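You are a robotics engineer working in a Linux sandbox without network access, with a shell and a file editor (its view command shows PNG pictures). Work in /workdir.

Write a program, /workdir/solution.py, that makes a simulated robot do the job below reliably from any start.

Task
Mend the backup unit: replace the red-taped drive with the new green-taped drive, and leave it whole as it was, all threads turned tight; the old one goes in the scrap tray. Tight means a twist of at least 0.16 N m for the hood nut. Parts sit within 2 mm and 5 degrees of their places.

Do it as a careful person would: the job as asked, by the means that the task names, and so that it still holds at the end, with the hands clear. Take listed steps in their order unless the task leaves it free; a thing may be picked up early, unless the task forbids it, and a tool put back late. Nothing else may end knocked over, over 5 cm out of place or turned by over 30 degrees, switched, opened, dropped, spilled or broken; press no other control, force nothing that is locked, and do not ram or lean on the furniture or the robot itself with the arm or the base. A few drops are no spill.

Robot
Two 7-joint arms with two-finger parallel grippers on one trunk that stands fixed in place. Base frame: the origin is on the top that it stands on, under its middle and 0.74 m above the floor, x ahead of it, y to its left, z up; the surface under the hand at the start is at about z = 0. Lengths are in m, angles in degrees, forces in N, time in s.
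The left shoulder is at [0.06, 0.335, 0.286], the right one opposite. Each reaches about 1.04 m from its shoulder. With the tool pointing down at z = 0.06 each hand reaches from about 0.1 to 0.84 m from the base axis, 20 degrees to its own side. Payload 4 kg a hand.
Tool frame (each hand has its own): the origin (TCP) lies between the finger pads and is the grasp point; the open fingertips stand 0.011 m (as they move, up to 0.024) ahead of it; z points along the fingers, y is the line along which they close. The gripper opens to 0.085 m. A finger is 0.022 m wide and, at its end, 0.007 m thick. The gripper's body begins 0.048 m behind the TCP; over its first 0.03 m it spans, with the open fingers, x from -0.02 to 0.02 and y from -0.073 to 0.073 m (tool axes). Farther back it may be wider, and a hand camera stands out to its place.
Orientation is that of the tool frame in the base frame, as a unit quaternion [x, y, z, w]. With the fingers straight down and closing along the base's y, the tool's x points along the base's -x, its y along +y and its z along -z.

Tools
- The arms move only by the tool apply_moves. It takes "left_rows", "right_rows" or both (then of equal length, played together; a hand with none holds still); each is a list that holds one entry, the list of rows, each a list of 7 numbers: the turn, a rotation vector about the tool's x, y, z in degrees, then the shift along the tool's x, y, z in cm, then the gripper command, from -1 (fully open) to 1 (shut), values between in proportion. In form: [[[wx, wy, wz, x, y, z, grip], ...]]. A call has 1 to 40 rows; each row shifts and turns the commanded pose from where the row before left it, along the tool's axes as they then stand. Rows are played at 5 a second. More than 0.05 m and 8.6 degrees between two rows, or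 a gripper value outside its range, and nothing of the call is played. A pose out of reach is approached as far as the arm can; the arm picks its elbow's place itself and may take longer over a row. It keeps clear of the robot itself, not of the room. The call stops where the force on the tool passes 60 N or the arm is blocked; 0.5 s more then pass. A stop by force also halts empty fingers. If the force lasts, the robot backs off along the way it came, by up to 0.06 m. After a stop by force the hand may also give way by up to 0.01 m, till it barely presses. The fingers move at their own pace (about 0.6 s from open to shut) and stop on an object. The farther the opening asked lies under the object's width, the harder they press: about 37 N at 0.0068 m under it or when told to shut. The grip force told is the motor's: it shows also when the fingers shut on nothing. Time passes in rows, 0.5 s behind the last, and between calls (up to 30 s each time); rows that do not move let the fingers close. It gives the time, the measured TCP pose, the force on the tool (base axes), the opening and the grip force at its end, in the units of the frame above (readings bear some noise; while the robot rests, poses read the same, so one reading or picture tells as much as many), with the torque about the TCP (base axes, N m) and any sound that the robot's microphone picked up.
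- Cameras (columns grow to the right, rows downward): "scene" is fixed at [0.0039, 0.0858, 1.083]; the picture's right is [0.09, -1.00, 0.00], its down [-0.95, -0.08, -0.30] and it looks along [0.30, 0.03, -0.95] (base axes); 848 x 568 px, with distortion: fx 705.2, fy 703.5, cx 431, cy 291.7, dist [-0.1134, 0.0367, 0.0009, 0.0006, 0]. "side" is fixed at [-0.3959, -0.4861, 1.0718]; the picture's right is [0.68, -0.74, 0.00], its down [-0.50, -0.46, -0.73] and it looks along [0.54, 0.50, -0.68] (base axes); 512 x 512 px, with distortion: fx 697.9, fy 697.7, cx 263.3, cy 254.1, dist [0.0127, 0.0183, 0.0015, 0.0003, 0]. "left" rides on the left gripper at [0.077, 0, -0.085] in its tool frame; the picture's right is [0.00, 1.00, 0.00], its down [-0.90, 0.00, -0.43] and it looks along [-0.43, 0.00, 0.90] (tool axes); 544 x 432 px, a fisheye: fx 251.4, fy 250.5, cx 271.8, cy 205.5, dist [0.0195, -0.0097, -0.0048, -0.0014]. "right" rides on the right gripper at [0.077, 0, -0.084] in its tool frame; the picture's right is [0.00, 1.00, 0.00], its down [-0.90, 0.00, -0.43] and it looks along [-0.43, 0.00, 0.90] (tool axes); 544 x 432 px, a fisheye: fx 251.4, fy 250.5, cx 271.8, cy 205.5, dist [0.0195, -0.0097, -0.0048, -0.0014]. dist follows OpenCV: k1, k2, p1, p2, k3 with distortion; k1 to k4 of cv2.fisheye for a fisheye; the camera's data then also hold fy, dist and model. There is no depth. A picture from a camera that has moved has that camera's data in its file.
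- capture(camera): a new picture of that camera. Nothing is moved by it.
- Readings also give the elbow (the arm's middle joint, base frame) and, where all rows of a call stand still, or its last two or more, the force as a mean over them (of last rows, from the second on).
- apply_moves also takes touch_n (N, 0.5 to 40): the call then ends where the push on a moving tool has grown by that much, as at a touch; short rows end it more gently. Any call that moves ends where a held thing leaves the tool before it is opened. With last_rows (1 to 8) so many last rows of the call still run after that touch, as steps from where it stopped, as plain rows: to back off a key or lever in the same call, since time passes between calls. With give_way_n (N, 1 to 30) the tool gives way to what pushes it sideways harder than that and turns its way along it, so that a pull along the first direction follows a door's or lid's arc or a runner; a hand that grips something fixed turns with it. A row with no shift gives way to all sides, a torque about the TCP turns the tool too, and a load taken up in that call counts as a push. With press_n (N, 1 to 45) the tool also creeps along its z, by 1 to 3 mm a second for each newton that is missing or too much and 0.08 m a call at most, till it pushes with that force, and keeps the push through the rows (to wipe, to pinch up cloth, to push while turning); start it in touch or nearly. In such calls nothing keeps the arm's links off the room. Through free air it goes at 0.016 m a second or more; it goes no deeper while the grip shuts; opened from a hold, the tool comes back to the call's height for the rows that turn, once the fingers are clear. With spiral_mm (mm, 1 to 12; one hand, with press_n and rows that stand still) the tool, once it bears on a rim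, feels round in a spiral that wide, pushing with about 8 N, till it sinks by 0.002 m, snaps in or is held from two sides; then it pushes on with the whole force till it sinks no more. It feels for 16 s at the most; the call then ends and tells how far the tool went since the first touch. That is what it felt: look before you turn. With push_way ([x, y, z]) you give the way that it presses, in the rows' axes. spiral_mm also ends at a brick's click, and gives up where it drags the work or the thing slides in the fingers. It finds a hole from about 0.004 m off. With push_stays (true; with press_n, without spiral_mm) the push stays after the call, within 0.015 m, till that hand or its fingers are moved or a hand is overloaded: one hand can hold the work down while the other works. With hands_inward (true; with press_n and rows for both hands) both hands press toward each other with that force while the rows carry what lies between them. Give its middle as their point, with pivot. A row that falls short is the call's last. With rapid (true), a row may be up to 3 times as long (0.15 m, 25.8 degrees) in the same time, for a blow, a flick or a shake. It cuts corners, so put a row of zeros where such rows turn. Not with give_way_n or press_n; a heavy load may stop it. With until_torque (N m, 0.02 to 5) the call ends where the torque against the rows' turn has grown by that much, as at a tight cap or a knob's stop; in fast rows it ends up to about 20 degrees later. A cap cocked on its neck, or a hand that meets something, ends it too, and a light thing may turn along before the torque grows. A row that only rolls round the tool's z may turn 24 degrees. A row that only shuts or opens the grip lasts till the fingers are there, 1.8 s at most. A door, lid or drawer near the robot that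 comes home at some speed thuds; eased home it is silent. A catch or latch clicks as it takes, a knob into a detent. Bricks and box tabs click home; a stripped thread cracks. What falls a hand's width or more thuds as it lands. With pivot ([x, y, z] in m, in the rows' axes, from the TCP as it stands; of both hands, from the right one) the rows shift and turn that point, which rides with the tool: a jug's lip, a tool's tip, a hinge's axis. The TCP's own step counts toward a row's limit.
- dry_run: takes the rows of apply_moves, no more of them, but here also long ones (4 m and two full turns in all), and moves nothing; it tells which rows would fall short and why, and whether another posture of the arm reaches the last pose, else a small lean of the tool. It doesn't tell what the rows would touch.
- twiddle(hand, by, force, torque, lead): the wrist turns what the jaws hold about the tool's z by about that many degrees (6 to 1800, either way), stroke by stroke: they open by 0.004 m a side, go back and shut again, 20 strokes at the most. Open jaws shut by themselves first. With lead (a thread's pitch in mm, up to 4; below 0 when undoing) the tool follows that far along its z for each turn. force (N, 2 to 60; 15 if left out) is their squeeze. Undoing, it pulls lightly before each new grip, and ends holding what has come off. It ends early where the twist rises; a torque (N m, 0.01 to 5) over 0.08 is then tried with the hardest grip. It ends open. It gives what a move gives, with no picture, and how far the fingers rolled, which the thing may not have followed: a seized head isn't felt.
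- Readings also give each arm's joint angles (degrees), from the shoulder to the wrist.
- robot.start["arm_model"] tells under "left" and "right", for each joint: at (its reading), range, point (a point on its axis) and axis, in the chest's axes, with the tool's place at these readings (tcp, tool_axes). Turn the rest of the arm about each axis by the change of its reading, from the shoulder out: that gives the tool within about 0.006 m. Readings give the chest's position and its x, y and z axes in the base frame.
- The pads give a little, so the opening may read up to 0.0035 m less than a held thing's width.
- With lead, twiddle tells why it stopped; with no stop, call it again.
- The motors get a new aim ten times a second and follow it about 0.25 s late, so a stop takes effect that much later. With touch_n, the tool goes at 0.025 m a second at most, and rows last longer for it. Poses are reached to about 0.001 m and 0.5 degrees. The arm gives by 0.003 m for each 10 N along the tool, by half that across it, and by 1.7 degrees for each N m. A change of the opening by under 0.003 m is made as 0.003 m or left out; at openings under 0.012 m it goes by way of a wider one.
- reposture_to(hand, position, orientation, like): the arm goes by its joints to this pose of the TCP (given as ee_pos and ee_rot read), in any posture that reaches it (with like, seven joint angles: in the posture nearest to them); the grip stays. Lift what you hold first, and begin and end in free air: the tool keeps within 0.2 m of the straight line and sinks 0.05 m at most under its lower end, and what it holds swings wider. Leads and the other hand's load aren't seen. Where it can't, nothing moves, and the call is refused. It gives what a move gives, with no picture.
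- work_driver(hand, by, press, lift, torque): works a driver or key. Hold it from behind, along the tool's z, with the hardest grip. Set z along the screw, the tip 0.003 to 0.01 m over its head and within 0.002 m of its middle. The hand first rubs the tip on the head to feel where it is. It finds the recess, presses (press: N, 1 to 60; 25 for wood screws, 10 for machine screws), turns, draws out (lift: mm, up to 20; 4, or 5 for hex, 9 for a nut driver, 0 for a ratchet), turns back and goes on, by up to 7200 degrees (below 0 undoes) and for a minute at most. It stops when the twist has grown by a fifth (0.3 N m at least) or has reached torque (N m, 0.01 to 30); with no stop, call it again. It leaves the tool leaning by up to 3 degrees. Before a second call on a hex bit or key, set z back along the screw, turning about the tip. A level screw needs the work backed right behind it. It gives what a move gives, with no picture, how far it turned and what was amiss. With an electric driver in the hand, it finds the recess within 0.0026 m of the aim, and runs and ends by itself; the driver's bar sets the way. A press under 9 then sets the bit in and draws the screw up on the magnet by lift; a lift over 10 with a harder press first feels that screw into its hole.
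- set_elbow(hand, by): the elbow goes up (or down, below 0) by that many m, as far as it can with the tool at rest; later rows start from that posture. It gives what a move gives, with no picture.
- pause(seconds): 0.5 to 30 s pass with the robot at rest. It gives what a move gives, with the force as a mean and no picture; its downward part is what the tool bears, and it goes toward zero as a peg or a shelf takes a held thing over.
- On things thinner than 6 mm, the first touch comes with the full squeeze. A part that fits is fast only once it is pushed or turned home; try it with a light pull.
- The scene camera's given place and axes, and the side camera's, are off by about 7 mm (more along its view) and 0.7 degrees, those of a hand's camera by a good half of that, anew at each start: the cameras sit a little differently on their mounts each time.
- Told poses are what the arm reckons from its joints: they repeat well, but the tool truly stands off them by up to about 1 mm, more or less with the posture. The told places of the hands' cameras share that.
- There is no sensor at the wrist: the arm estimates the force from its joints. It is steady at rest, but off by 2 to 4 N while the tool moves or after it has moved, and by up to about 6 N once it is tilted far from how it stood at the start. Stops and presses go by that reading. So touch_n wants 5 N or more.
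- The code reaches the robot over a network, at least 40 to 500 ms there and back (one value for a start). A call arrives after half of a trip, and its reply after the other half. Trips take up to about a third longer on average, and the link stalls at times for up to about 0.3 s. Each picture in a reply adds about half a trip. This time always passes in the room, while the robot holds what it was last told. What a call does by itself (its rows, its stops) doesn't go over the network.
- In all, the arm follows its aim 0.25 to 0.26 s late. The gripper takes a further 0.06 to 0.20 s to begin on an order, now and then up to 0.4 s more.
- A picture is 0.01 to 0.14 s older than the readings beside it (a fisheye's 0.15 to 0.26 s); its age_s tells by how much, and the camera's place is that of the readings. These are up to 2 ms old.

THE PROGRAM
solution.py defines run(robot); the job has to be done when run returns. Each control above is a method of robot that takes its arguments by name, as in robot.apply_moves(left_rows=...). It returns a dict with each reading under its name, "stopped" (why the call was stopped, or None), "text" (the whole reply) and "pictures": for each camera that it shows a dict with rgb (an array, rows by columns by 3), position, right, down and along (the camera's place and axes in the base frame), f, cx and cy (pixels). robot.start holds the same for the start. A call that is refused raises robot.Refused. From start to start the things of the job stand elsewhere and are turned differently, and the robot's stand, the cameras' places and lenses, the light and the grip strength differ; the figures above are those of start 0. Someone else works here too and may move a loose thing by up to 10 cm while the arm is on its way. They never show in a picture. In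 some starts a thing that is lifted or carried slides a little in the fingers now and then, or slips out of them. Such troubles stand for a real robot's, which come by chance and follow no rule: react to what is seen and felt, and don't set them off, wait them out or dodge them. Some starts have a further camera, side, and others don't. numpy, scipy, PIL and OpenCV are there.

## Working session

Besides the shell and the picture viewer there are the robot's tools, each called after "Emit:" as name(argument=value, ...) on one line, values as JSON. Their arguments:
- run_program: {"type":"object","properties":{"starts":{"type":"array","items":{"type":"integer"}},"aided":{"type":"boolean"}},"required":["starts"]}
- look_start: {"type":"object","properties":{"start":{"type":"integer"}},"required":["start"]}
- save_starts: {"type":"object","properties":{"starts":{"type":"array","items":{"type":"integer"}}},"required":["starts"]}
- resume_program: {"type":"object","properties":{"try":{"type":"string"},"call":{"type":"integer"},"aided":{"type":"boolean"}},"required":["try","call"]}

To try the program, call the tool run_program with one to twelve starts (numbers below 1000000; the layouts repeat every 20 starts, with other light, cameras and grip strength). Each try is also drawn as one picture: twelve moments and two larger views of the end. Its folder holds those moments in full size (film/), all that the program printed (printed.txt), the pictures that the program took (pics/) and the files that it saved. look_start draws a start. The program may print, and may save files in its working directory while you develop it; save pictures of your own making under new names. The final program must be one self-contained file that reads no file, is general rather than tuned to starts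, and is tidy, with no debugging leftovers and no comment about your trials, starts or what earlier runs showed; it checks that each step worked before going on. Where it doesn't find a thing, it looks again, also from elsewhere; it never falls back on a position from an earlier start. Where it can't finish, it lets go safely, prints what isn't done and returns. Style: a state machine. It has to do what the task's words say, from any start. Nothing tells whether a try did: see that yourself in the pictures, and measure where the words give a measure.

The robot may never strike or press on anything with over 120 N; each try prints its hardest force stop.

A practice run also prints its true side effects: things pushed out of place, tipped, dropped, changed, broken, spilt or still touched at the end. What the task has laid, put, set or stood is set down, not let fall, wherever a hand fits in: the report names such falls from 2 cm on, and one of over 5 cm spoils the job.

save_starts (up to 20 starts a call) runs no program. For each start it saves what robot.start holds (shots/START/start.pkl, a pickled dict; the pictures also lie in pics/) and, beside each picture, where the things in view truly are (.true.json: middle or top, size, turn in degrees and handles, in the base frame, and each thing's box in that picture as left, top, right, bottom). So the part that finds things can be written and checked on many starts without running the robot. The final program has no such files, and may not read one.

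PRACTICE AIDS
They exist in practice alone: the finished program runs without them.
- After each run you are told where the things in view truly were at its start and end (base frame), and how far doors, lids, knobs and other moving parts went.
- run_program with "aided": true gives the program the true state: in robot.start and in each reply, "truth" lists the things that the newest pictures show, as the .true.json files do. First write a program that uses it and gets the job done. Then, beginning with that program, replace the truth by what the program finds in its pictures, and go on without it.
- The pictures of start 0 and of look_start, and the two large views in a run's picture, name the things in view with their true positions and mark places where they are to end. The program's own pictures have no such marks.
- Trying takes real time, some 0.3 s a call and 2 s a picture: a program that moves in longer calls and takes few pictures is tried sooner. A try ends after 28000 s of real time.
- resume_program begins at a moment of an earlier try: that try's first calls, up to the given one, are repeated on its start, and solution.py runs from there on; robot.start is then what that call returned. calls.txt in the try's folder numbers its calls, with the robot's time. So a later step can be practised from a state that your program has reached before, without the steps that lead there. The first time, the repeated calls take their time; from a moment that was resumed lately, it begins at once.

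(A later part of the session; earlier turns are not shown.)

Emit:
run_program(starts=[1,2,3,4,5,6,7,8,9,10,11,18], aided=true)

```text
start 1: the program ran to its end; ended at 48 s after 44 calls; force stops 0; side effects: bu new is still touched; picture: runs/013_start1/film.png
truly, at the start (base frame, m): black hood middle [0.29, 0.2, 0.123], turned -90.0 degrees; green-taped drive middle [0.325, 0.05, 0.058], turned -90.0 degrees; hood nut middle [0.29, 0.266, 0.141], turned -90.0 degrees; hood nut middle [0.29, 0.134, 0.141], turned -90.0 degrees; scrap top [0.325, -0.085, 0.012], turned -90.0 degrees; drive leaflet middle [0.6, 0.445, 0.133], turned -89.0 degrees; rumpled work t-shirt middle [0.592, -0.007, 0.044], its own corners (two of the hem, then the upper outer ends) [[0.498, -0.015, 0.003], [0.602, 0.011, 0.002], [0.511, -0.136, 0.012], [0.523, 0.052, 0.001]], the middle of its top edge [0.702, -0.039, 0.005], 12% lying open; backup unit case middle [0.29, 0.2, 0.077], turned -90.0 degrees; teal work board middle [0.345, 0.2, 0.019], turned -90.0 degrees; scrap tray middle [0.325, -0.085, 0.026], turned -90.0 degrees
truly, at the end (base frame, m): black hood middle [0.29, 0.2, 0.123], turned -90.0 degrees; green-taped drive middle [0.325, 0.05, 0.235], turned -90.0 degrees; hood nut middle [0.29, 0.266, 0.141], turned -90.0 degrees; hood nut middle [0.29, 0.134, 0.141], turned -90.0 degrees; scrap top [0.325, -0.085, 0.012], turned -90.0 degrees; backup unit case middle [0.29, 0.2, 0.077], turned -90.0 degrees; scrap tray middle [0.325, -0.085, 0.026], turned -90.0 degrees; teal work board middle [0.345, 0.2, 0.019], turned -90.0 degrees; rumpled work t-shirt middle [0.592, -0.007, 0.044], its own corners (two of the hem, then the upper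 outer ends) [[0.498, -0.015, 0.003], [0.602, 0.011, 0.002], [0.511, -0.136, 0.012], [0.523, 0.052, 0.001]], the middle of its top edge [0.702, -0.039, 0.005], 12% lying open; drive leaflet middle [0.6, 0.445, 0.133], turned -89.0 degrees
 t0 inhand [ 21. 153. 231.] tray [0.325, -0.085] -90.0
18 k4 w=85.3 G [0.325, 0.05, 0.058] y-90.0 t0 inhand [ -49. -146.  231.] tray [0.325, -0.085] -90.0
19 k5 w=85.3 G [0.325, 0.05, 0.058] y-90.0 t0 inhand [ -18. -146.  131.] tray [0.325, -0.085] -90.0
22 k6 w=85.3 G [0.325, 0.05, 0.058] y-90.0 t0 inhand [-90. -82. 132.] tray [0.325, -0.085] -90.0
24 k7 w=85.3 G [0.325, 0.05, 0.058] y-90.0 t0 inhand [-85.  36. 131.] tray [0.325, -0.085] -90.0
26 k8 w=85.3 G [0.325, 0.05, 0.058] y-90.0 t0 inhand [-216.   36.  131.] tray [0.325, -0.085] -90.0
28 g1 w=85.3 G [0.325, 0.05, 0.058] y-90.0 t0 inhand [  0.   0. 161.] tray [0.325, -0.085] -90.0
29 near w=85.3 G [0.325, 0.05, 0.058] y-90.0 t0 inhand [ 0. -0. 70.] tray [0.325, -0.085] -90.0
30 down w=85.3 G [0.325, 0.05, 0.058] y-90.0 t0 inhand [ 1.  0. 44.] tray [0.325, -0.085] -90.0
31 grip  p=324.6 49.3 102.6 e=-0.4 -0.7 -0.4 a=0.0 0.0 -0.2 w=70.1/22 F=-0.7 -0.3 0.0 T=-0.13 -0.01 -0.01 
31 grip w=70.1 G [0.325, 0.05, 0.058] y-90.0 t0 inhand [ 1.  0. 45.] tray [0.325, -0.085] -90.0
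32 carry w=70.1 G [0.325, 0.049, 0.095] y-90.0 t0 inhand [ 0.  0. 45.] tray [0.325, -0.085] -90.0
33 carry w=70.1 G [0.325, 0.05, 0.145] y-90.0 t0 inhand [ 0.  1. 45.] tray [0.325, -0.085] -90.0
34 carry w=70.1 G [0.325, 0.051, 0.215] y-90.0 t0 inhand [ 0.  0. 45.] tray [0.325, -0.085] -90.0
35 carry w=70.1 G [0.409, 0.05, 0.214] y-90.0 t0 inhand [-0. -0. 44.] tray [0.325, -0.085] -90.0
37 carry w=70.1 G [0.409, 0.186, 0.214] y-90.0 t0 inhand [ 1. -0. 45.] tray [0.325, -0.085] -90.0
38 carry w=70.1 G [0.29, 0.185, 0.235] y-90.0 t0 inhand [ 0.  0. 45.] tray [0.325, -0.085] -90.0
39 carry w=70.1 G [0.325, 0.05, 0.235] y-90.0 t0 inhand [-0.  0. 44.] tray [0.325, -0.085] -90.0
41 carry w=70.1 G [0.325, 0.05, 0.095] y-90.0 t0 inhand [ 0.  0. 44.] tray [0.325, -0.085] -90.0
42 carry w=70.1 G [0.325, 0.051, 0.146] y-90.0 t0 inhand [ 1.  0. 44.] tray [0.325, -0.085] -90.0
43 carry w=70.1 G [0.325, 0.05, 0.215] y-90.0 t0 inhand [ 0.  1. 45.] tray [0.325, -0.085] -90.0
44 carry w=70.1 G [0.41, 0.051, 0.214] y-90.0 t0 inhand [ 1.  0. 44.] tray [0.325, -0.085] -90.0
46 carry w=70.1 G [0.409, 0.185, 0.215] y-90.0 t0 inhand [ 0. -0. 44.] tray [0.325, -0.085] -90.0
47 carry w=70.1 G [0.289, 0.185, 0.234] y-90.0 t0 inhand [-0. -1. 45.] tray [0.325, -0.085] -90.0
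48 carry w=70.1 G [0.325, 0.05, 0.235] y-90.0 t0 inhand [ 0.  0. 44.] tray [0.325, -0.085] -90.0
48 end w=70.1 G [0.325, 0.05, 0.235] y-90.0 t0 inhand [ 0.  0. 44.] tray [0.325, -0.085] -90.0

start 2: the program ran to its end; ended at 53 s after 44 calls; force stops 0; side effects: bu new is still touched; picture: runs/013_start2/film.png
truly, at the start (base frame, m): black hood middle [0.29, 0.1, 0.123], turned -90.0 degrees; green-taped drive middle [0.325, -0.05, 0.058], turned -90.0 degrees; hood nut middle [0.29, 0.166, 0.141], turned -90.0 degrees; hood nut middle [0.29, 0.034, 0.141], turned -90.0 degrees; scrap top [0.325, -0.185, 0.012], turned -90.0 degrees; backup unit case middle [0.29, 0.1, 0.077], turned -90.0 degrees; drive leaflet middle [0.616, 0.284, 0.133], turned -95.0 degrees; scrap tray middle [0.325, -0.185, 0.026], turned -90.0 degrees; teal work board middle [0.345, 0.1, 0.019], turned -90.0 degrees; rumpled work t-shirt middle [0.592, -0.107, 0.044], its own corners (two of the hem, then the upper outer ends) [[0.498, -0.115, 0.003], [0.602, -0.089, 0.002], [0.511, -0.236, 0.012], [0.523, -0.048, 0.001]], the middle of its top edge [0.702, -0.139, 0.005], 12% lying open
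truly, at the end (base frame, m): black hood middle [0.29, 0.1, 0.123], turned -90.0 degrees; green-taped drive middle [0.326, -0.05, 0.234], turned -90.0 degrees; hood nut middle [0.29, 0.166, 0.141], turned -90.0 degrees; hood nut middle [0.29, 0.034, 0.141], turned -90.0 degrees; scrap top [0.325, -0.185, 0.012], turned -90.0 degrees; backup unit case middle [0.29, 0.1, 0.077], turned -90.0 degrees; scrap tray middle [0.325, -0.185, 0.026], turned -90.0 degrees; teal work board middle [0.345, 0.1, 0.019], turned -90.0 degrees; rumpled work t-shirt middle [0.592, -0.107, 0.044], its own corners (two of the hem, then the upper outer ends) [[0.498, -0.115, 0.003], [0.602, -0.089, 0.002], [0.511, -0.236, 0.012], [0.523, -0.048, 0.001]], the middle of its top edge [0.702, -0.139, 0.005], 12% lying open
7 head pan, tilt: [0.7, 60.5]
37 carry w=70.0 G [0.411, -0.05, 0.214] y-90.0 t0 inhand [ 0.  1. 45.] tray [0.325, -0.185] -90.0
40 go  p=409.6 85.1 259.7 e=-0.4 0.1 -0.3 a=-0.1 -0.2 0.1 w=70.0/22 F=0.9 0.0 -1.7 T=0.02 0.21 0.07 head pan, tilt: [0.7, 60.5]
40 carry w=70.0 G [0.41, 0.085, 0.215] y-90.0 t0 inhand [-0.  0. 45.] tray [0.325, -0.185] -90.0
42 go  p=290.6 85.6 279.1 e=0.6 0.6 -0.9 a=-0.1 -0.2 0.1 w=70.0/22 F=0.3 -0.1 -2.4 T=-0.07 0.15 0.10 head pan, tilt: [0.7, 60.5]
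42 carry w=70.0 G [0.291, 0.086, 0.234] y-90.0 t0 inhand [ 0.  0. 45.] tray [0.325, -0.185] -90.0
43 go  p=325.8 -50.3 279.9 e=0.8 -0.3 -0.1 a=0.0 -0.2 -0.0 w=70.0/22 F=0.7 0.2 -2.2 T=0.04 0.10 -0.18 head pan, tilt: [0.7, 60.5]
43 carry w=70.0 G [0.326, -0.05, 0.235] y-90.0 t0 inhand [ 0.  0. 45.] tray [0.325, -0.185] -90.0
44 go  p=325.6 -49.9 139.1 e=0.6 0.1 -0.9 a=-0.1 -0.2 0.1 w=70.0/22 F=0.7 -0.1 -1.2 T=0.08 0.21 0.02 head pan, tilt: [0.7, 60.5]
44 carry w=70.0 G [0.326, -0.05, 0.094] y-90.0 t0 inhand [-0.  0. 45.] tray [0.325, -0.185] -90.0
45 go  p=325.2 -49.9 190.4 e=0.2 0.1 0.4 a=-0.1 -0.2 -0.0 w=70.0/22 F=1.0 -1.1 -3.1 T=0.11 0.28 -0.08 head pan, tilt: [0.7, 60.5]
45 carry w=70.0 G [0.326, -0.05, 0.146] y-90.0 t0 inhand [-0.  1. 44.] tray [0.325, -0.185] -90.0
46 go  p=325.4 -50.0 259.7 e=0.4 0.0 -0.3 a=-0.1 -0.2 0.1 w=70.0/21 F=0.4 -1.0 -2.9 T=-0.04 0.07 -0.13 head pan, tilt: [0.7, 60.5]
46 carry w=70.0 G [0.326, -0.05, 0.215] y-90.0 t0 inhand [ 0.  0. 45.] tray [0.325, -0.185] -90.0
48 go  p=411.1 -50.3 259.3 e=1.1 -0.3 -0.7 a=-0.1 -0.2 -0.0 w=70.0/21 F=0.3 -0.6 -2.2 T=0.20 0.20 -0.05 head pan, tilt: [0.7, 60.5]
48 carry w=70.0 G [0.412, -0.05, 0.215] y-90.0 t0 inhand [ 0.  1. 44.] tray [0.325, -0.185] -90.0
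50 go  p=411.0 84.5 260.1 e=1.0 -0.5 0.1 a=-0.1 -0.2 -0.0 w=70.0/22 F=0.6 -0.7 -2.3 T=0.15 0.18 0.03 head pan, tilt: [0.7, 60.5]
50 carry w=70.0 G [0.412, 0.085, 0.215] y-90.0 t0 inhand [ 1.  1. 45.] tray [0.325, -0.185] -90.0
52 go  p=290.9 85.1 279.1 e=0.9 0.1 -0.9 a=-0.1 -0.2 0.1 w=70.0/21 F=0.5 0.8 -2.8 T=-0.16 0.00 -0.14 head pan, tilt: [0.7, 60.5]
52 carry w=70.0 G [0.291, 0.085, 0.235] y-90.0 t0 inhand [-0. -0. 44.] tray [0.325, -0.185] -90.0
53 go  p=325.5 -50.1 279.0 e=0.5 -0.1 -1.0 a=-0.1 -0.2 -0.0 w=70.0/22 F=0.4 0.4 -2.0 T=0.08 0.12 0.05 head pan, tilt: [0.7, 60.5]
53 carry w=70.0 G [0.326, -0.05, 0.234] y-90.0 t0 inhand [ 0.  0. 45.] tray [0.325, -0.185] -90.0
53 end w=70.0 G [0.326, -0.05, 0.234] y-90.0 t0 inhand [ 0.  0. 45.] tray [0.325, -0.185] -90.0

start 3: the program ran to its end; ended at 49 s after 44 calls; force stops 0; side effects: bu new is still touched; picture: runs/013_start3/film.png
truly, at the start (base frame, m): black hood middle [0.29, 0.1, 0.123], turned -90.0 degrees; green-taped drive middle [0.325, -0.05, 0.058], turned -90.0 degrees; hood nut middle [0.29, 0.166, 0.141], turned -90.0 degrees; hood nut middle [0.29, 0.034, 0.141], turned -90.0 degrees; scrap top [0.325, -0.185, 0.012], turned -90.0 degrees; drive leaflet middle [0.609, 0.269, 0.133], turned -90.0 degrees; rumpled work t-shirt middle [0.592, -0.107, 0.044], its own corners (two of the hem, then the upper outer ends) [[0.498, -0.115, 0.003], [0.602, -0.089, 0.002], [0.511, -0.236, 0.012], [0.523, -0.048, 0.001]], the middle of its top edge [0.702, -0.139, 0.005], 12% lying open; scrap tray middle [0.325, -0.185, 0.026], turned -90.0 degrees; backup unit case middle [0.29, 0.1, 0.077], turned -90.0 degrees; teal work board middle [0.345, 0.1, 0.019], turned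 -90.0 degrees
truly, at the end (base frame, m): black hood middle [0.29, 0.1, 0.123], turned -90.0 degrees; green-taped drive middle [0.324, -0.051, 0.23], turned -90.0 degrees; hood nut middle [0.29, 0.166, 0.141], turned -90.0 degrees; hood nut middle [0.29, 0.034, 0.141], turned -90.0 degrees; scrap top [0.325, -0.185, 0.012], turned -90.0 degrees; backup unit case middle [0.29, 0.1, 0.077], turned -90.0 degrees; scrap tray middle [0.325, -0.185, 0.026], turned -90.0 degrees; teal work board middle [0.345, 0.1, 0.019], turned -90.0 degrees; rumpled work t-shirt middle [0.592, -0.107, 0.044], its own corners (two of the hem, then the upper outer ends) [[0.498, -0.115, 0.003], [0.602, -0.089, 0.002], [0.511, -0.236, 0.012], [0.523, -0.048, 0.001]], the middle of its top edge [0.702, -0.139, 0.005], 12% lying open
152. 232.] tray [0.325, -0.185] -90.0
18 k4 w=85.1 G [0.325, -0.05, 0.058] y-90.0 t0 inhand [ -49. -147.  231.] tray [0.325, -0.185] -90.0
20 k5 w=85.1 G [0.325, -0.05, 0.058] y-90.0 t0 inhand [ -19. -146.  131.] tray [0.325, -0.185] -90.0
22 k6 w=85.1 G [0.325, -0.05, 0.058] y-90.0 t0 inhand [-90. -82. 131.] tray [0.325, -0.185] -90.0
24 k7 w=85.1 G [0.325, -0.05, 0.058] y-90.0 t0 inhand [-84.  35. 132.] tray [0.325, -0.185] -90.0
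26 k8 w=85.1 G [0.325, -0.05, 0.058] y-90.0 t0 inhand [-216.   36.  132.] tray [0.325, -0.185] -90.0
28 g1 w=85.1 G [0.325, -0.05, 0.058] y-90.0 t0 inhand [ -0.   0. 162.] tray [0.325, -0.185] -90.0
30 near w=85.1 G [0.325, -0.05, 0.058] y-90.0 t0 inhand [ 0.  1. 72.] tray [0.325, -0.185] -90.0
30 down w=85.1 G [0.325, -0.05, 0.058] y-90.0 t0 inhand [ 0.  0. 44.] tray [0.325, -0.185] -90.0
32 grip  p=324.7 -49.7 103.3 e=-0.3 0.3 0.3 a=-0.1 0.1 -0.2 w=70.0/25 F=-1.9 -2.3 -0.9 T=0.35 -0.29 0.06 
32 grip w=70.0 G [0.325, -0.05, 0.058] y-90.0 t0 inhand [-0.  0. 45.] tray [0.325, -0.185] -90.0
33 carry w=70.0 G [0.324, -0.051, 0.095] y-90.0 t0 inhand [-1. -0. 46.] tray [0.325, -0.185] -90.0
34 carry w=70.0 G [0.325, -0.05, 0.145] y-90.0 t0 inhand [-0.  0. 45.] tray [0.325, -0.185] -90.0
35 carry w=70.0 G [0.325, -0.05, 0.215] y-90.0 t0 inhand [-0.  0. 45.] tray [0.325, -0.185] -90.0
36 carry w=70.0 G [0.41, -0.05, 0.214] y-90.0 t0 inhand [ 0.  0. 45.] tray [0.325, -0.185] -90.0
38 carry w=70.0 G [0.41, 0.085, 0.214] y-90.0 t0 inhand [-0.  1. 45.] tray [0.325, -0.185] -90.0
39 carry w=70.0 G [0.29, 0.085, 0.235] y-90.0 t0 inhand [-0.  0. 45.] tray [0.325, -0.185] -90.0
40 carry w=70.0 G [0.325, -0.051, 0.234] y-90.0 t0 inhand [-0.  0. 46.] tray [0.325, -0.185] -90.0
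42 carry w=70.0 G [0.325, -0.05, 0.095] y-90.0 t0 inhand [-0.  0. 45.] tray [0.325, -0.185] -90.0
43 carry w=70.0 G [0.325, -0.05, 0.144] y-90.0 t0 inhand [ 0.  0. 46.] tray [0.325, -0.185] -90.0
44 carry w=70.0 G [0.325, -0.05, 0.215] y-90.0 t0 inhand [ 0.  0. 45.] tray [0.325, -0.185] -90.0
45 carry w=70.0 G [0.411, -0.051, 0.215] y-90.0 t0 inhand [-1.  1. 45.] tray [0.325, -0.185] -90.0
46 carry w=70.0 G [0.41, 0.085, 0.214] y-90.0 t0 inhand [-1.  0. 45.] tray [0.325, -0.185] -90.0
48 carry w=70.0 G [0.29, 0.085, 0.235] y-90.0 t0 inhand [-0.  1. 45.] tray [0.325, -0.185] -90.0
49 carry w=70.0 G [0.324, -0.051, 0.232] y-90.0 t0 inhand [-1.  0. 48.] tray [0.325, -0.185] -90.0
49 end w=70.0 G [0.324, -0.051, 0.232] y-90.0 t0 inhand [-1.  0. 48.] tray [0.325, -0.185] -90.0

start 4: the program ran to its end; ended at 51 s after 44 calls; force stops 0; side effects: bu new is still touched; picture: runs/013_start4/film.png
truly, at the start (base frame, m): black hood middle [0.29, 0.1, 0.123], turned -90.0 degrees; green-taped drive middle [0.325, -0.05, 0.058], turned -90.0 degrees; hood nut middle [0.29, 0.166, 0.141], turned -90.0 degrees; hood nut middle [0.29, 0.034, 0.141], turned -90.0 degrees; scrap top [0.325, -0.185, 0.012], turned -90.0 degrees; drive leaflet middle [0.613, 0.26, 0.133], turned -87.0 degrees; scrap tray middle [0.325, -0.185, 0.026], turned -90.0 degrees; backup unit case middle [0.29, 0.1, 0.077], turned -90.0 degrees; teal work board middle [0.345, 0.1, 0.019], turned -90.0 degrees; rumpled work t-shirt middle [0.592, -0.107, 0.044], its own corners (two of the hem, then the upper outer ends) [[0.498, -0.115, 0.003], [0.602, -0.089, 0.002], [0.511, -0.236, 0.012], [0.523, -0.048, 0.001]], the middle of its top edge [0.702, -0.139, 0.005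], 12% lying open
truly, at the end (base frame, m): black hood middle [0.29, 0.1, 0.123], turned -90.0 degrees; green-taped drive middle [0.325, -0.051, 0.235], turned -90.0 degrees; hood nut middle [0.29, 0.166, 0.141], turned -90.0 degrees; hood nut middle [0.29, 0.034, 0.141], turned -90.0 degrees; scrap top [0.325, -0.185, 0.012], turned -90.0 degrees; backup unit case middle [0.29, 0.1, 0.077], turned -90.0 degrees; scrap tray middle [0.325, -0.185, 0.026], turned -90.0 degrees; teal work board middle [0.345, 0.1, 0.019], turned -90.0 degrees; rumpled work t-shirt middle [0.592, -0.107, 0.044], its own corners (two of the hem, then the upper outer ends) [[0.498, -0.115, 0.003], [0.602, -0.089, 0.002], [0.511, -0.236, 0.012], [0.523, -0.048, 0.001]], the middle of its top edge [0.702, -0.139, 0.005], 12% lying open
 153. 231.] tray [0.325, -0.185] -90.0
20 k4 w=85.2 G [0.325, -0.05, 0.058] y-90.0 t0 inhand [ -48. -148.  230.] tray [0.325, -0.185] -90.0
21 k5 w=85.2 G [0.325, -0.05, 0.058] y-90.0 t0 inhand [ -18. -147.  131.] tray [0.325, -0.185] -90.0
23 k6 w=85.2 G [0.325, -0.05, 0.058] y-90.0 t0 inhand [-91. -82. 131.] tray [0.325, -0.185] -90.0
26 k7 w=85.2 G [0.325, -0.05, 0.058] y-90.0 t0 inhand [-85.  35. 131.] tray [0.325, -0.185] -90.0
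28 k8 w=85.2 G [0.325, -0.05, 0.058] y-90.0 t0 inhand [-217.   35.  132.] tray [0.325, -0.185] -90.0
30 g1 w=85.2 G [0.325, -0.05, 0.058] y-90.0 t0 inhand [ -1.   1. 161.] tray [0.325, -0.185] -90.0
31 near w=85.2 G [0.325, -0.05, 0.058] y-90.0 t0 inhand [-1.  1. 71.] tray [0.325, -0.185] -90.0
32 down w=85.2 G [0.325, -0.05, 0.058] y-90.0 t0 inhand [-0.  1. 44.] tray [0.325, -0.185] -90.0
33 grip  p=324.7 -49.5 102.7 e=-0.3 0.5 -0.3 a=0.1 0.1 -0.0 w=70.0/24 F=-1.0 1.4 -2.1 T=0.02 -0.11 0.14 
33 grip w=70.0 G [0.325, -0.05, 0.058] y-90.0 t0 inhand [-1.  0. 45.] tray [0.325, -0.185] -90.0
34 carry w=70.0 G [0.325, -0.05, 0.095] y-90.0 t0 inhand [-1.  0. 44.] tray [0.325, -0.185] -90.0
35 carry w=70.0 G [0.325, -0.05, 0.145] y-90.0 t0 inhand [-1.  0. 45.] tray [0.325, -0.185] -90.0
36 carry w=70.0 G [0.324, -0.051, 0.215] y-90.0 t0 inhand [-1. -0. 44.] tray [0.325, -0.185] -90.0
37 carry w=70.0 G [0.41, -0.051, 0.214] y-90.0 t0 inhand [-1.  1. 45.] tray [0.325, -0.185] -90.0
39 carry w=70.0 G [0.41, 0.085, 0.214] y-90.0 t0 inhand [-0.  1. 45.] tray [0.325, -0.185] -90.0
40 carry w=70.0 G [0.289, 0.085, 0.236] y-90.0 t0 inhand [-0. -0. 44.] tray [0.325, -0.185] -90.0
42 carry w=70.0 G [0.325, -0.05, 0.235] y-90.0 t0 inhand [-0.  0. 44.] tray [0.325, -0.185] -90.0
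43 carry w=70.0 G [0.325, -0.05, 0.095] y-90.0 t0 inhand [-1.  0. 44.] tray [0.325, -0.185] -90.0
44 carry w=70.0 G [0.324, -0.05, 0.145] y-90.0 t0 inhand [-1. -0. 45.] tray [0.325, -0.185] -90.0
45 carry w=70.0 G [0.325, -0.05, 0.215] y-90.0 t0 inhand [-0.  0. 45.] tray [0.325, -0.185] -90.0
46 carry w=70.0 G [0.41, -0.05, 0.215] y-90.0 t0 inhand [-1.  0. 44.] tray [0.325, -0.185] -90.0
48 carry w=70.0 G [0.409, 0.085, 0.214] y-90.0 t0 inhand [-1. -1. 45.] tray [0.325, -0.185] -90.0
49 carry w=70.0 G [0.29, 0.084, 0.235] y-90.0 t0 inhand [-1.  0. 45.] tray [0.325, -0.185] -90.0
51 carry w=70.0 G [0.325, -0.051, 0.235] y-90.0 t0 inhand [-1.  0. 44.] tray [0.325, -0.185] -90.0
51 end w=70.0 G [0.325, -0.051, 0.235] y-90.0 t0 inhand [-1.  0. 44.] tray [0.325, -0.185] -90.0

start 5: the program ran to its end; ended at 60 s after 44 calls; force stops 0; side effects: bu new is still touched; picture: runs/013_start5/film.png
truly, at the start (base frame, m): black hood middle [0.29, 0.1, 0.123], turned -90.0 degrees; green-taped drive middle [0.325, -0.05, 0.058], turned -90.0 degrees; hood nut middle [0.29, 0.166, 0.141], turned -90.0 degrees; hood nut middle [0.29, 0.034, 0.141], turned -90.0 degrees; scrap top [0.325, -0.185, 0.012], turned -90.0 degrees; drive leaflet middle [0.605, 0.217, 0.133], turned -92.0 degrees; scrap tray middle [0.325, -0.185, 0.026], turned -90.0 degrees; backup unit case middle [0.29, 0.1, 0.077], turned -90.0 degrees; rumpled work t-shirt middle [0.592, -0.107, 0.044], its own corners (two of the hem, then the upper outer ends) [[0.498, -0.115, 0.003], [0.602, -0.089, 0.002], [0.511, -0.236, 0.012], [0.523, -0.048, 0.001]], the middle of its top edge [0.702, -0.139, 0.005], 12% lying open; teal work board middle [0.345, 0.1, 0.019], turned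 -90.0 degrees
truly, at the end (base frame, m): black hood middle [0.29, 0.1, 0.123], turned -90.0 degrees; green-taped drive middle [0.325, -0.05, 0.235], turned -90.0 degrees; hood nut middle [0.29, 0.166, 0.141], turned -90.0 degrees; hood nut middle [0.29, 0.034, 0.141], turned -90.0 degrees; scrap top [0.325, -0.185, 0.012], turned -90.0 degrees; backup unit case middle [0.29, 0.1, 0.077], turned -90.0 degrees; scrap tray middle [0.325, -0.185, 0.026], turned -90.0 degrees; teal work board middle [0.345, 0.1, 0.019], turned -90.0 degrees; rumpled work t-shirt middle [0.592, -0.107, 0.044], its own corners (two of the hem, then the upper outer ends) [[0.498, -0.115, 0.003], [0.602, -0.089, 0.002], [0.511, -0.236, 0.012], [0.523, -0.048, 0.001]], the middle of its top edge [0.702, -0.139, 0.005], 12% lying open; drive leaflet middle [0.605, 0.217, 0.133], turned -92.0 degrees
 [ 21. 151. 232.] tray [0.325, -0.185] -90.0
22 k4 w=85.3 G [0.325, -0.05, 0.058] y-90.0 t0 inhand [ -47. -146.  232.] tray [0.325, -0.185] -90.0
24 k5 w=85.3 G [0.325, -0.05, 0.058] y-90.0 t0 inhand [ -17. -145.  132.] tray [0.325, -0.185] -90.0
27 k6 w=85.3 G [0.325, -0.05, 0.058] y-90.0 t0 inhand [-89. -82. 132.] tray [0.325, -0.185] -90.0
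30 k7 w=85.3 G [0.325, -0.05, 0.058] y-90.0 t0 inhand [-84.  35. 132.] tray [0.325, -0.185] -90.0
32 k8 w=85.3 G [0.325, -0.05, 0.058] y-90.0 t0 inhand [-216.   35.  131.] tray [0.325, -0.185] -90.0
35 g1 w=85.3 G [0.325, -0.05, 0.058] y-90.0 t0 inhand [  1.   0. 162.] tray [0.325, -0.185] -90.0
37 near w=85.3 G [0.325, -0.05, 0.058] y-90.0 t0 inhand [ 0.  0. 71.] tray [0.325, -0.185] -90.0
38 down w=85.3 G [0.325, -0.05, 0.058] y-90.0 t0 inhand [ 0. -0. 45.] tray [0.325, -0.185] -90.0
39 grip  p=325.1 -50.6 102.4 e=0.1 -0.6 -0.6 a=0.0 0.0 -0.0 w=69.9/37 F=2.1 -1.2 1.0 T=0.24 0.36 0.21 
39 grip w=69.9 G [0.325, -0.05, 0.058] y-90.0 t0 inhand [ 1. -0. 44.] tray [0.325, -0.185] -90.0
41 carry w=69.9 G [0.325, -0.05, 0.096] y-90.0 t0 inhand [ 1.  0. 45.] tray [0.325, -0.185] -90.0
42 carry w=69.9 G [0.325, -0.05, 0.146] y-90.0 t0 inhand [ 0.  0. 44.] tray [0.325, -0.185] -90.0
43 carry w=69.9 G [0.325, -0.05, 0.216] y-90.0 t0 inhand [ 0.  0. 44.] tray [0.325, -0.185] -90.0
44 carry w=69.9 G [0.41, -0.05, 0.215] y-90.0 t0 inhand [ 0.  0. 45.] tray [0.325, -0.185] -90.0
46 carry w=69.9 G [0.41, 0.086, 0.215] y-90.0 t0 inhand [ 1.  1. 44.] tray [0.325, -0.185] -90.0
48 carry w=69.9 G [0.29, 0.085, 0.235] y-90.0 t0 inhand [ 0.  1. 45.] tray [0.325, -0.185] -90.0
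49 carry w=69.9 G [0.325, -0.05, 0.235] y-90.0 t0 inhand [ 0.  0. 45.] tray [0.325, -0.185] -90.0
51 carry w=69.9 G [0.325, -0.05, 0.096] y-90.0 t0 inhand [ 0. -0. 44.] tray [0.325, -0.185] -90.0
52 carry w=69.9 G [0.325, -0.05, 0.145] y-90.0 t0 inhand [ 0.  0. 45.] tray [0.325, -0.185] -90.0
54 carry w=69.9 G [0.325, -0.05, 0.215] y-90.0 t0 inhand [ 0.  0. 45.] tray [0.325, -0.185] -90.0
55 carry w=69.9 G [0.41, -0.05, 0.215] y-90.0 t0 inhand [ 0.  1. 44.] tray [0.325, -0.185] -90.0
57 carry w=69.9 G [0.41, 0.086, 0.215] y-90.0 t0 inhand [ 1.  0. 44.] tray [0.325, -0.185] -90.0
58 carry w=69.9 G [0.29, 0.086, 0.236] y-90.0 t0 inhand [ 1.  1. 44.] tray [0.325, -0.185] -90.0
60 carry w=69.9 G [0.326, -0.051, 0.235] y-90.0 t0 inhand [ 0.  1. 45.] tray [0.325, -0.185] -90.0
60 end w=69.9 G [0.326, -0.051, 0.235] y-90.0 t0 inhand [ 0.  1. 45.] tray [0.325, -0.185] -90.0

start 6: the program ran to its end; ended at 56 s after 44 calls; force stops 0; side effects: bu new is still touched; picture: runs/013_start6/film.png
truly, at the start (base frame, m): black hood middle [0.24, 0.15, 0.123], turned -90.0 degrees; green-taped drive middle [0.275, 0.0, 0.058], turned -90.0 degrees; hood nut middle [0.24, 0.216, 0.141], turned -90.0 degrees; hood nut middle [0.24, 0.084, 0.141], turned -90.0 degrees; scrap top [0.275, -0.135, 0.012], turned -90.0 degrees; backup unit case middle [0.24, 0.15, 0.077], turned -90.0 degrees; rumpled work t-shirt middle [0.542, -0.057, 0.044], its own corners (two of the hem, then the upper outer ends) [[0.448, -0.065, 0.003], [0.552, -0.039, 0.002], [0.461, -0.186, 0.012], [0.473, 0.002, 0.001]], the middle of its top edge [0.652, -0.089, 0.005], 12% lying open; teal work board middle [0.295, 0.15, 0.019], turned -90.0 degrees; scrap tray middle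 [0.275, -0.135, 0.026], turned -90.0 degrees; drive leaflet middle [0.565, 0.335, 0.133], turned -94.0 degrees
truly, at the end (base frame, m): black hood middle [0.24, 0.15, 0.123], turned -90.0 degrees; green-taped drive middle [0.275, 0.001, 0.234], turned -90.0 degrees; hood nut middle [0.24, 0.216, 0.141], turned -90.0 degrees; hood nut middle [0.24, 0.084, 0.141], turned -90.0 degrees; scrap top [0.275, -0.135, 0.012], turned -90.0 degrees; backup unit case middle [0.24, 0.15, 0.077], turned -90.0 degrees; scrap tray middle [0.275, -0.135, 0.026], turned -90.0 degrees; teal work board middle [0.295, 0.15, 0.019], turned -90.0 degrees; rumpled work t-shirt middle [0.542, -0.057, 0.044], its own corners (two of the hem, then the upper outer ends) [[0.448, -0.065, 0.003], [0.552, -0.039, 0.002], [0.461, -0.186, 0.012], [0.473, 0.002, 0.001]], the middle of its top edge [0.652, -0.089, 0.005], 12% lying open
75, 0.0, 0.058] y-90.0 t0 inhand [ 22. 154. 231.] tray [0.275, -0.135] -90.0
21 k4 w=85.3 G [0.275, 0.0, 0.058] y-90.0 t0 inhand [ -47. -147.  231.] tray [0.275, -0.135] -90.0
22 k5 w=85.3 G [0.275, 0.0, 0.058] y-90.0 t0 inhand [ -18. -147.  131.] tray [0.275, -0.135] -90.0
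25 k6 w=85.3 G [0.275, 0.0, 0.058] y-90.0 t0 inhand [-91. -82. 132.] tray [0.275, -0.135] -90.0
28 k7 w=85.3 G [0.275, 0.0, 0.058] y-90.0 t0 inhand [-85.  35. 131.] tray [0.275, -0.135] -90.0
30 k8 w=85.3 G [0.275, 0.0, 0.058] y-90.0 t0 inhand [-216.   35.  131.] tray [0.275, -0.135] -90.0
32 g1 w=85.3 G [0.275, 0.0, 0.058] y-90.0 t0 inhand [ -0.   0. 162.] tray [0.275, -0.135] -90.0
34 near w=85.3 G [0.275, 0.0, 0.058] y-90.0 t0 inhand [-0. -0. 72.] tray [0.275, -0.135] -90.0
35 down w=85.3 G [0.275, 0.0, 0.058] y-90.0 t0 inhand [ 0. -0. 44.] tray [0.275, -0.135] -90.0
36 grip  p=274.6 0.2 103.2 e=-0.4 0.2 0.2 a=0.0 -0.2 -0.2 w=69.9/28 F=-0.4 -2.0 0.9 T=0.10 0.31 0.08 
36 grip w=69.9 G [0.275, 0.0, 0.058] y-90.0 t0 inhand [-0.  0. 45.] tray [0.275, -0.135] -90.0
38 carry w=69.9 G [0.277, 0.0, 0.095] y-90.0 t0 inhand [-0.  1. 45.] tray [0.275, -0.135] -90.0
39 carry w=69.9 G [0.275, 0.0, 0.145] y-90.0 t0 inhand [-0.  0. 45.] tray [0.275, -0.135] -90.0
40 carry w=69.9 G [0.276, -0.001, 0.215] y-90.0 t0 inhand [-0.  1. 45.] tray [0.275, -0.135] -90.0
41 carry w=69.9 G [0.36, 0.0, 0.215] y-90.0 t0 inhand [-0.  0. 45.] tray [0.275, -0.135] -90.0
42 carry w=69.9 G [0.36, 0.136, 0.214] y-90.0 t0 inhand [-0.  0. 46.] tray [0.275, -0.135] -90.0
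44 carry w=69.9 G [0.24, 0.135, 0.235] y-90.0 t0 inhand [-0.  0. 45.] tray [0.275, -0.135] -90.0
46 carry w=69.9 G [0.275, 0.0, 0.235] y-90.0 t0 inhand [-0.  1. 45.] tray [0.275, -0.135] -90.0
47 carry w=69.9 G [0.276, 0.001, 0.095] y-90.0 t0 inhand [ 0.  0. 45.] tray [0.275, -0.135] -90.0
48 carry w=69.9 G [0.276, 0.0, 0.145] y-90.0 t0 inhand [ 0.  1. 45.] tray [0.275, -0.135] -90.0
50 carry w=69.9 G [0.275, 0.0, 0.215] y-90.0 t0 inhand [-0.  0. 45.] tray [0.275, -0.135] -90.0
51 carry w=69.9 G [0.361, 0.0, 0.215] y-90.0 t0 inhand [-0.  0. 45.] tray [0.275, -0.135] -90.0
52 carry w=69.9 G [0.36, 0.136, 0.215] y-90.0 t0 inhand [ 0.  1. 45.] tray [0.275, -0.135] -90.0
54 carry w=69.9 G [0.241, 0.135, 0.236] y-90.0 t0 inhand [ 0.  1. 45.] tray [0.275, -0.135] -90.0
56 carry w=69.9 G [0.275, 0.001, 0.234] y-90.0 t0 inhand [ 0.  0. 46.] tray [0.275, -0.135] -90.0
56 end w=69.9 G [0.275, 0.001, 0.234] y-90.0 t0 inhand [ 0.  0. 46.] tray [0.275, -0.135] -90.0

start 7: the program ran to its end; ended at 58 s after 44 calls; force stops 0; side effects: bu new is still touched; picture: runs/013_start7/film.png
truly, at the start (base frame, m): black hood middle [0.29, 0.0, 0.123], turned -90.0 degrees; green-taped drive middle [0.325, -0.15, 0.058], turned -90.0 degrees; hood nut middle [0.29, 0.066, 0.141], turned -90.0 degrees; hood nut middle [0.29, -0.066, 0.141], turned -90.0 degrees; scrap top [0.325, -0.285, 0.012], turned -90.0 degrees; backup unit case middle [0.29, 0.0, 0.077], turned -90.0 degrees; teal work board middle [0.345, 0.0, 0.019], turned -90.0 degrees; rumpled work t-shirt middle [0.592, -0.207, 0.044], its own corners (two of the hem, then the upper outer ends) [[0.498, -0.215, 0.003], [0.602, -0.189, 0.002], [0.511, -0.336, 0.012], [0.523, -0.148,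 0.001]], the middle of its top edge [0.702, -0.239, 0.005], 12% lying open; scrap tray middle [0.325, -0.285, 0.026], turned -90.0 degrees; drive leaflet middle [0.627, 0.183, 0.133], turned -90.0 degrees
truly, at the end (base frame, m): black hood middle [0.29, 0.0, 0.123], turned -90.0 degrees; green-taped drive middle [0.324, -0.151, 0.234], turned -90.0 degrees; hood nut middle [0.29, 0.066, 0.141], turned -90.0 degrees; hood nut middle [0.29, -0.066, 0.141], turned -90.0 degrees; scrap top [0.325, -0.285, 0.012], turned -90.0 degrees; backup unit case middle [0.29, 0.0, 0.077], turned -90.0 degrees; scrap tray middle [0.325, -0.285, 0.026], turned -90.0 degrees; teal work board middle [0.345, 0.0, 0.019], turned -90.0 degrees; rumpled work t-shirt middle [0.592, -0.207, 0.044], its own corners (two of the hem, then the upper outer ends) [[0.498, -0.215, 0.003], [0.602, -0.189, 0.002], [0.511, -0.336, 0.012], [0.523, -0.148, 0.001]], the middle of its top edge [0.702, -0.239, 0.005], 12% lying open
2.] tray [0.325, -0.285] -90.0
24 k4 w=85.2 G [0.325, -0.15, 0.058] y-90.0 t0 inhand [ -48. -146.  232.] tray [0.325, -0.285] -90.0
26 k5 w=85.2 G [0.325, -0.15, 0.058] y-90.0 t0 inhand [ -18. -146.  132.] tray [0.325, -0.285] -90.0
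28 k6 w=85.2 G [0.325, -0.15, 0.058] y-90.0 t0 inhand [-90. -81. 132.] tray [0.325, -0.285] -90.0
31 k7 w=85.2 G [0.325, -0.15, 0.058] y-90.0 t0 inhand [-84.  35. 132.] tray [0.325, -0.285] -90.0
33 k8 w=85.2 G [0.325, -0.15, 0.058] y-90.0 t0 inhand [-216.   35.  132.] tray [0.325, -0.285] -90.0
35 g1 w=85.2 G [0.325, -0.15, 0.058] y-90.0 t0 inhand [  0.   1. 162.] tray [0.325, -0.285] -90.0
36 near w=85.2 G [0.325, -0.15, 0.058] y-90.0 t0 inhand [-0.  0. 72.] tray [0.325, -0.285] -90.0
37 down w=85.2 G [0.325, -0.15, 0.058] y-90.0 t0 inhand [-1.  0. 45.] tray [0.325, -0.285] -90.0
39 grip  p=324.8 -149.7 103.4 e=-0.2 0.3 0.4 a=0.2 0.0 -0.0 w=70.1/38 F=0.7 -1.6 0.3 T=0.47 0.14 -0.12 
39 grip w=70.1 G [0.325, -0.15, 0.058] y-90.0 t0 inhand [-0.  0. 45.] tray [0.325, -0.285] -90.0
40 carry w=70.1 G [0.324, -0.15, 0.095] y-90.0 t0 inhand [-0. -0. 45.] tray [0.325, -0.285] -90.0
41 carry w=70.1 G [0.325, -0.15, 0.145] y-90.0 t0 inhand [-0.  0. 45.] tray [0.325, -0.285] -90.0
42 carry w=70.1 G [0.325, -0.151, 0.215] y-90.0 t0 inhand [-0.  0. 45.] tray [0.325, -0.285] -90.0
43 carry w=70.1 G [0.41, -0.151, 0.214] y-90.0 t0 inhand [-0.  0. 45.] tray [0.325, -0.285] -90.0
45 carry w=70.1 G [0.41, -0.015, 0.214] y-90.0 t0 inhand [-1. -0. 45.] tray [0.325, -0.285] -90.0
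46 carry w=70.1 G [0.289, -0.015, 0.234] y-90.0 t0 inhand [ 0. -1. 45.] tray [0.325, -0.285] -90.0
48 carry w=70.1 G [0.325, -0.151, 0.235] y-90.0 t0 inhand [-1.  0. 45.] tray [0.325, -0.285] -90.0
49 carry w=70.1 G [0.325, -0.15, 0.095] y-90.0 t0 inhand [-1.  0. 45.] tray [0.325, -0.285] -90.0
50 carry w=70.1 G [0.324, -0.151, 0.145] y-90.0 t0 inhand [-1. -0. 45.] tray [0.325, -0.285] -90.0
52 carry w=70.1 G [0.325, -0.15, 0.215] y-90.0 t0 inhand [-0.  0. 46.] tray [0.325, -0.285] -90.0
53 carry w=70.1 G [0.409, -0.151, 0.214] y-90.0 t0 inhand [-1. -1. 45.] tray [0.325, -0.285] -90.0
54 carry w=70.1 G [0.409, -0.015, 0.215] y-90.0 t0 inhand [-0. -1. 45.] tray [0.325, -0.285] -90.0
56 carry w=70.1 G [0.289, -0.016, 0.234] y-90.0 t0 inhand [-1. -1. 46.] tray [0.325, -0.285] -90.0
58 carry w=70.1 G [0.324, -0.151, 0.234] y-90.0 t0 inhand [-0. -1. 46.] tray [0.325, -0.285] -90.0
58 end w=70.1 G [0.324, -0.151, 0.234] y-90.0 t0 inhand [-0. -1. 46.] tray [0.325, -0.285] -90.0

start 8: the program ran to its end; ended at 55 s after 44 calls; force stops 0; side effects: bu new is still touched; picture: runs/013_start8/film.png
truly, at the start (base frame, m): black hood middle [0.29, 0.1, 0.123], turned -90.0 degrees; green-taped drive middle [0.325, -0.05, 0.058], turned -90.0 degrees; hood nut middle [0.29, 0.166, 0.141], turned -90.0 degrees; hood nut middle [0.29, 0.034, 0.141], turned -90.0 degrees; scrap top [0.325, -0.185, 0.012], turned -90.0 degrees; rumpled work t-shirt middle [0.592, -0.107, 0.044], its own corners (two of the hem, then the upper outer ends) [[0.498, -0.115, 0.003], [0.602, -0.089, 0.002], [0.511, -0.236, 0.012], [0.523, -0.048, 0.001]], the middle of its top edge [0.702, -0.139, 0.005], 12% lying open; scrap tray middle [0.325, -0.185, 0.026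], turned -90.0 degrees; drive leaflet middle [0.601, 0.315, 0.133], turned -91.0 degrees; backup unit case middle [0.29, 0.1, 0.077], turned -90.0 degrees; teal work board middle [0.345, 0.1, 0.019], turned -90.0 degrees
truly, at the end (base frame, m): black hood middle [0.29, 0.1, 0.123], turned -90.0 degrees; green-taped drive middle [0.325, -0.05, 0.234], turned -90.0 degrees; hood nut middle [0.29, 0.166, 0.141], turned -90.0 degrees; hood nut middle [0.29, 0.034, 0.141], turned -90.0 degrees; scrap top [0.325, -0.185, 0.012], turned -90.0 degrees; backup unit case middle [0.29, 0.1, 0.077], turned -90.0 degrees; scrap tray middle [0.325, -0.185, 0.026], turned -90.0 degrees; teal work board middle [0.345, 0.1, 0.019], turned -90.0 degrees; rumpled work t-shirt middle [0.592, -0.107, 0.044], its own corners (two of the hem, then the upper outer ends) [[0.498, -0.115, 0.003], [0.602, -0.089, 0.002], [0.511, -0.236, 0.012], [0.523, -0.048, 0.001]], the middle of its top edge [0.702, -0.139, 0.005], 12% lying open
 22. 152. 232.] tray [0.325, -0.185] -90.0
21 k4 w=85.1 G [0.325, -0.05, 0.058] y-90.0 t0 inhand [ -48. -146.  232.] tray [0.325, -0.185] -90.0
23 k5 w=85.1 G [0.325, -0.05, 0.058] y-90.0 t0 inhand [ -19. -146.  132.] tray [0.325, -0.185] -90.0
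25 k6 w=85.1 G [0.325, -0.05, 0.058] y-90.0 t0 inhand [-91. -81. 132.] tray [0.325, -0.185] -90.0
28 k7 w=85.1 G [0.325, -0.05, 0.058] y-90.0 t0 inhand [-84.  35. 132.] tray [0.325, -0.185] -90.0
30 k8 w=85.1 G [0.325, -0.05, 0.058] y-90.0 t0 inhand [-216.   34.  132.] tray [0.325, -0.185] -90.0
32 g1 w=85.1 G [0.325, -0.05, 0.058] y-90.0 t0 inhand [  0.  -0. 163.] tray [0.325, -0.185] -90.0
34 near w=85.1 G [0.325, -0.05, 0.058] y-90.0 t0 inhand [-0.  0. 71.] tray [0.325, -0.185] -90.0
35 down w=85.1 G [0.325, -0.05, 0.058] y-90.0 t0 inhand [ 0.  1. 45.] tray [0.325, -0.185] -90.0
36 grip  p=324.7 -50.2 103.2 e=-0.3 -0.2 0.2 a=0.0 0.0 0.2 w=70.0/38 F=-0.7 1.3 -0.1 T=-0.25 -0.11 0.01 
36 grip w=70.0 G [0.325, -0.05, 0.058] y-90.0 t0 inhand [ 0.  0. 45.] tray [0.325, -0.185] -90.0
38 carry w=70.0 G [0.325, -0.05, 0.095] y-90.0 t0 inhand [ 0.  0. 45.] tray [0.325, -0.185] -90.0
39 carry w=70.0 G [0.325, -0.05, 0.145] y-90.0 t0 inhand [ 1.  0. 46.] tray [0.325, -0.185] -90.0
40 carry w=70.0 G [0.325, -0.05, 0.215] y-90.0 t0 inhand [ 0.  0. 45.] tray [0.325, -0.185] -90.0
41 carry w=70.0 G [0.411, -0.05, 0.215] y-90.0 t0 inhand [-0.  0. 45.] tray [0.325, -0.185] -90.0
42 carry w=70.0 G [0.41, 0.086, 0.215] y-90.0 t0 inhand [ 1.  0. 45.] tray [0.325, -0.185] -90.0
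44 carry w=70.0 G [0.29, 0.085, 0.234] y-90.0 t0 inhand [ 0.  0. 46.] tray [0.325, -0.185] -90.0
45 carry w=70.0 G [0.325, -0.05, 0.235] y-90.0 t0 inhand [ 0.  0. 45.] tray [0.325, -0.185] -90.0
47 carry w=70.0 G [0.325, -0.05, 0.094] y-90.0 t0 inhand [ 0.  0. 46.] tray [0.325, -0.185] -90.0
48 carry w=70.0 G [0.325, -0.05, 0.145] y-90.0 t0 inhand [ 1. -0. 46.] tray [0.325, -0.185] -90.0
50 carry w=70.0 G [0.325, -0.05, 0.215] y-90.0 t0 inhand [-0. -0. 46.] tray [0.325, -0.185] -90.0
51 carry w=70.0 G [0.41, -0.05, 0.214] y-90.0 t0 inhand [ 0.  0. 46.] tray [0.325, -0.185] -90.0
52 carry w=70.0 G [0.411, 0.085, 0.215] y-90.0 t0 inhand [-0.  0. 45.] tray [0.325, -0.185] -90.0
54 carry w=70.0 G [0.29, 0.085, 0.235] y-90.0 t0 inhand [ 0.  0. 45.] tray [0.325, -0.185] -90.0
55 carry w=70.0 G [0.325, -0.05, 0.234] y-90.0 t0 inhand [ 1.  0. 46.] tray [0.325, -0.185] -90.0
55 end w=70.0 G [0.325, -0.05, 0.234] y-90.0 t0 inhand [ 1.  0. 46.] tray [0.325, -0.185] -90.0

start 9: the program ran to its end; ended at 52 s after 44 calls; force stops 0; side effects: bu new is still touched; picture: runs/013_start9/film.png
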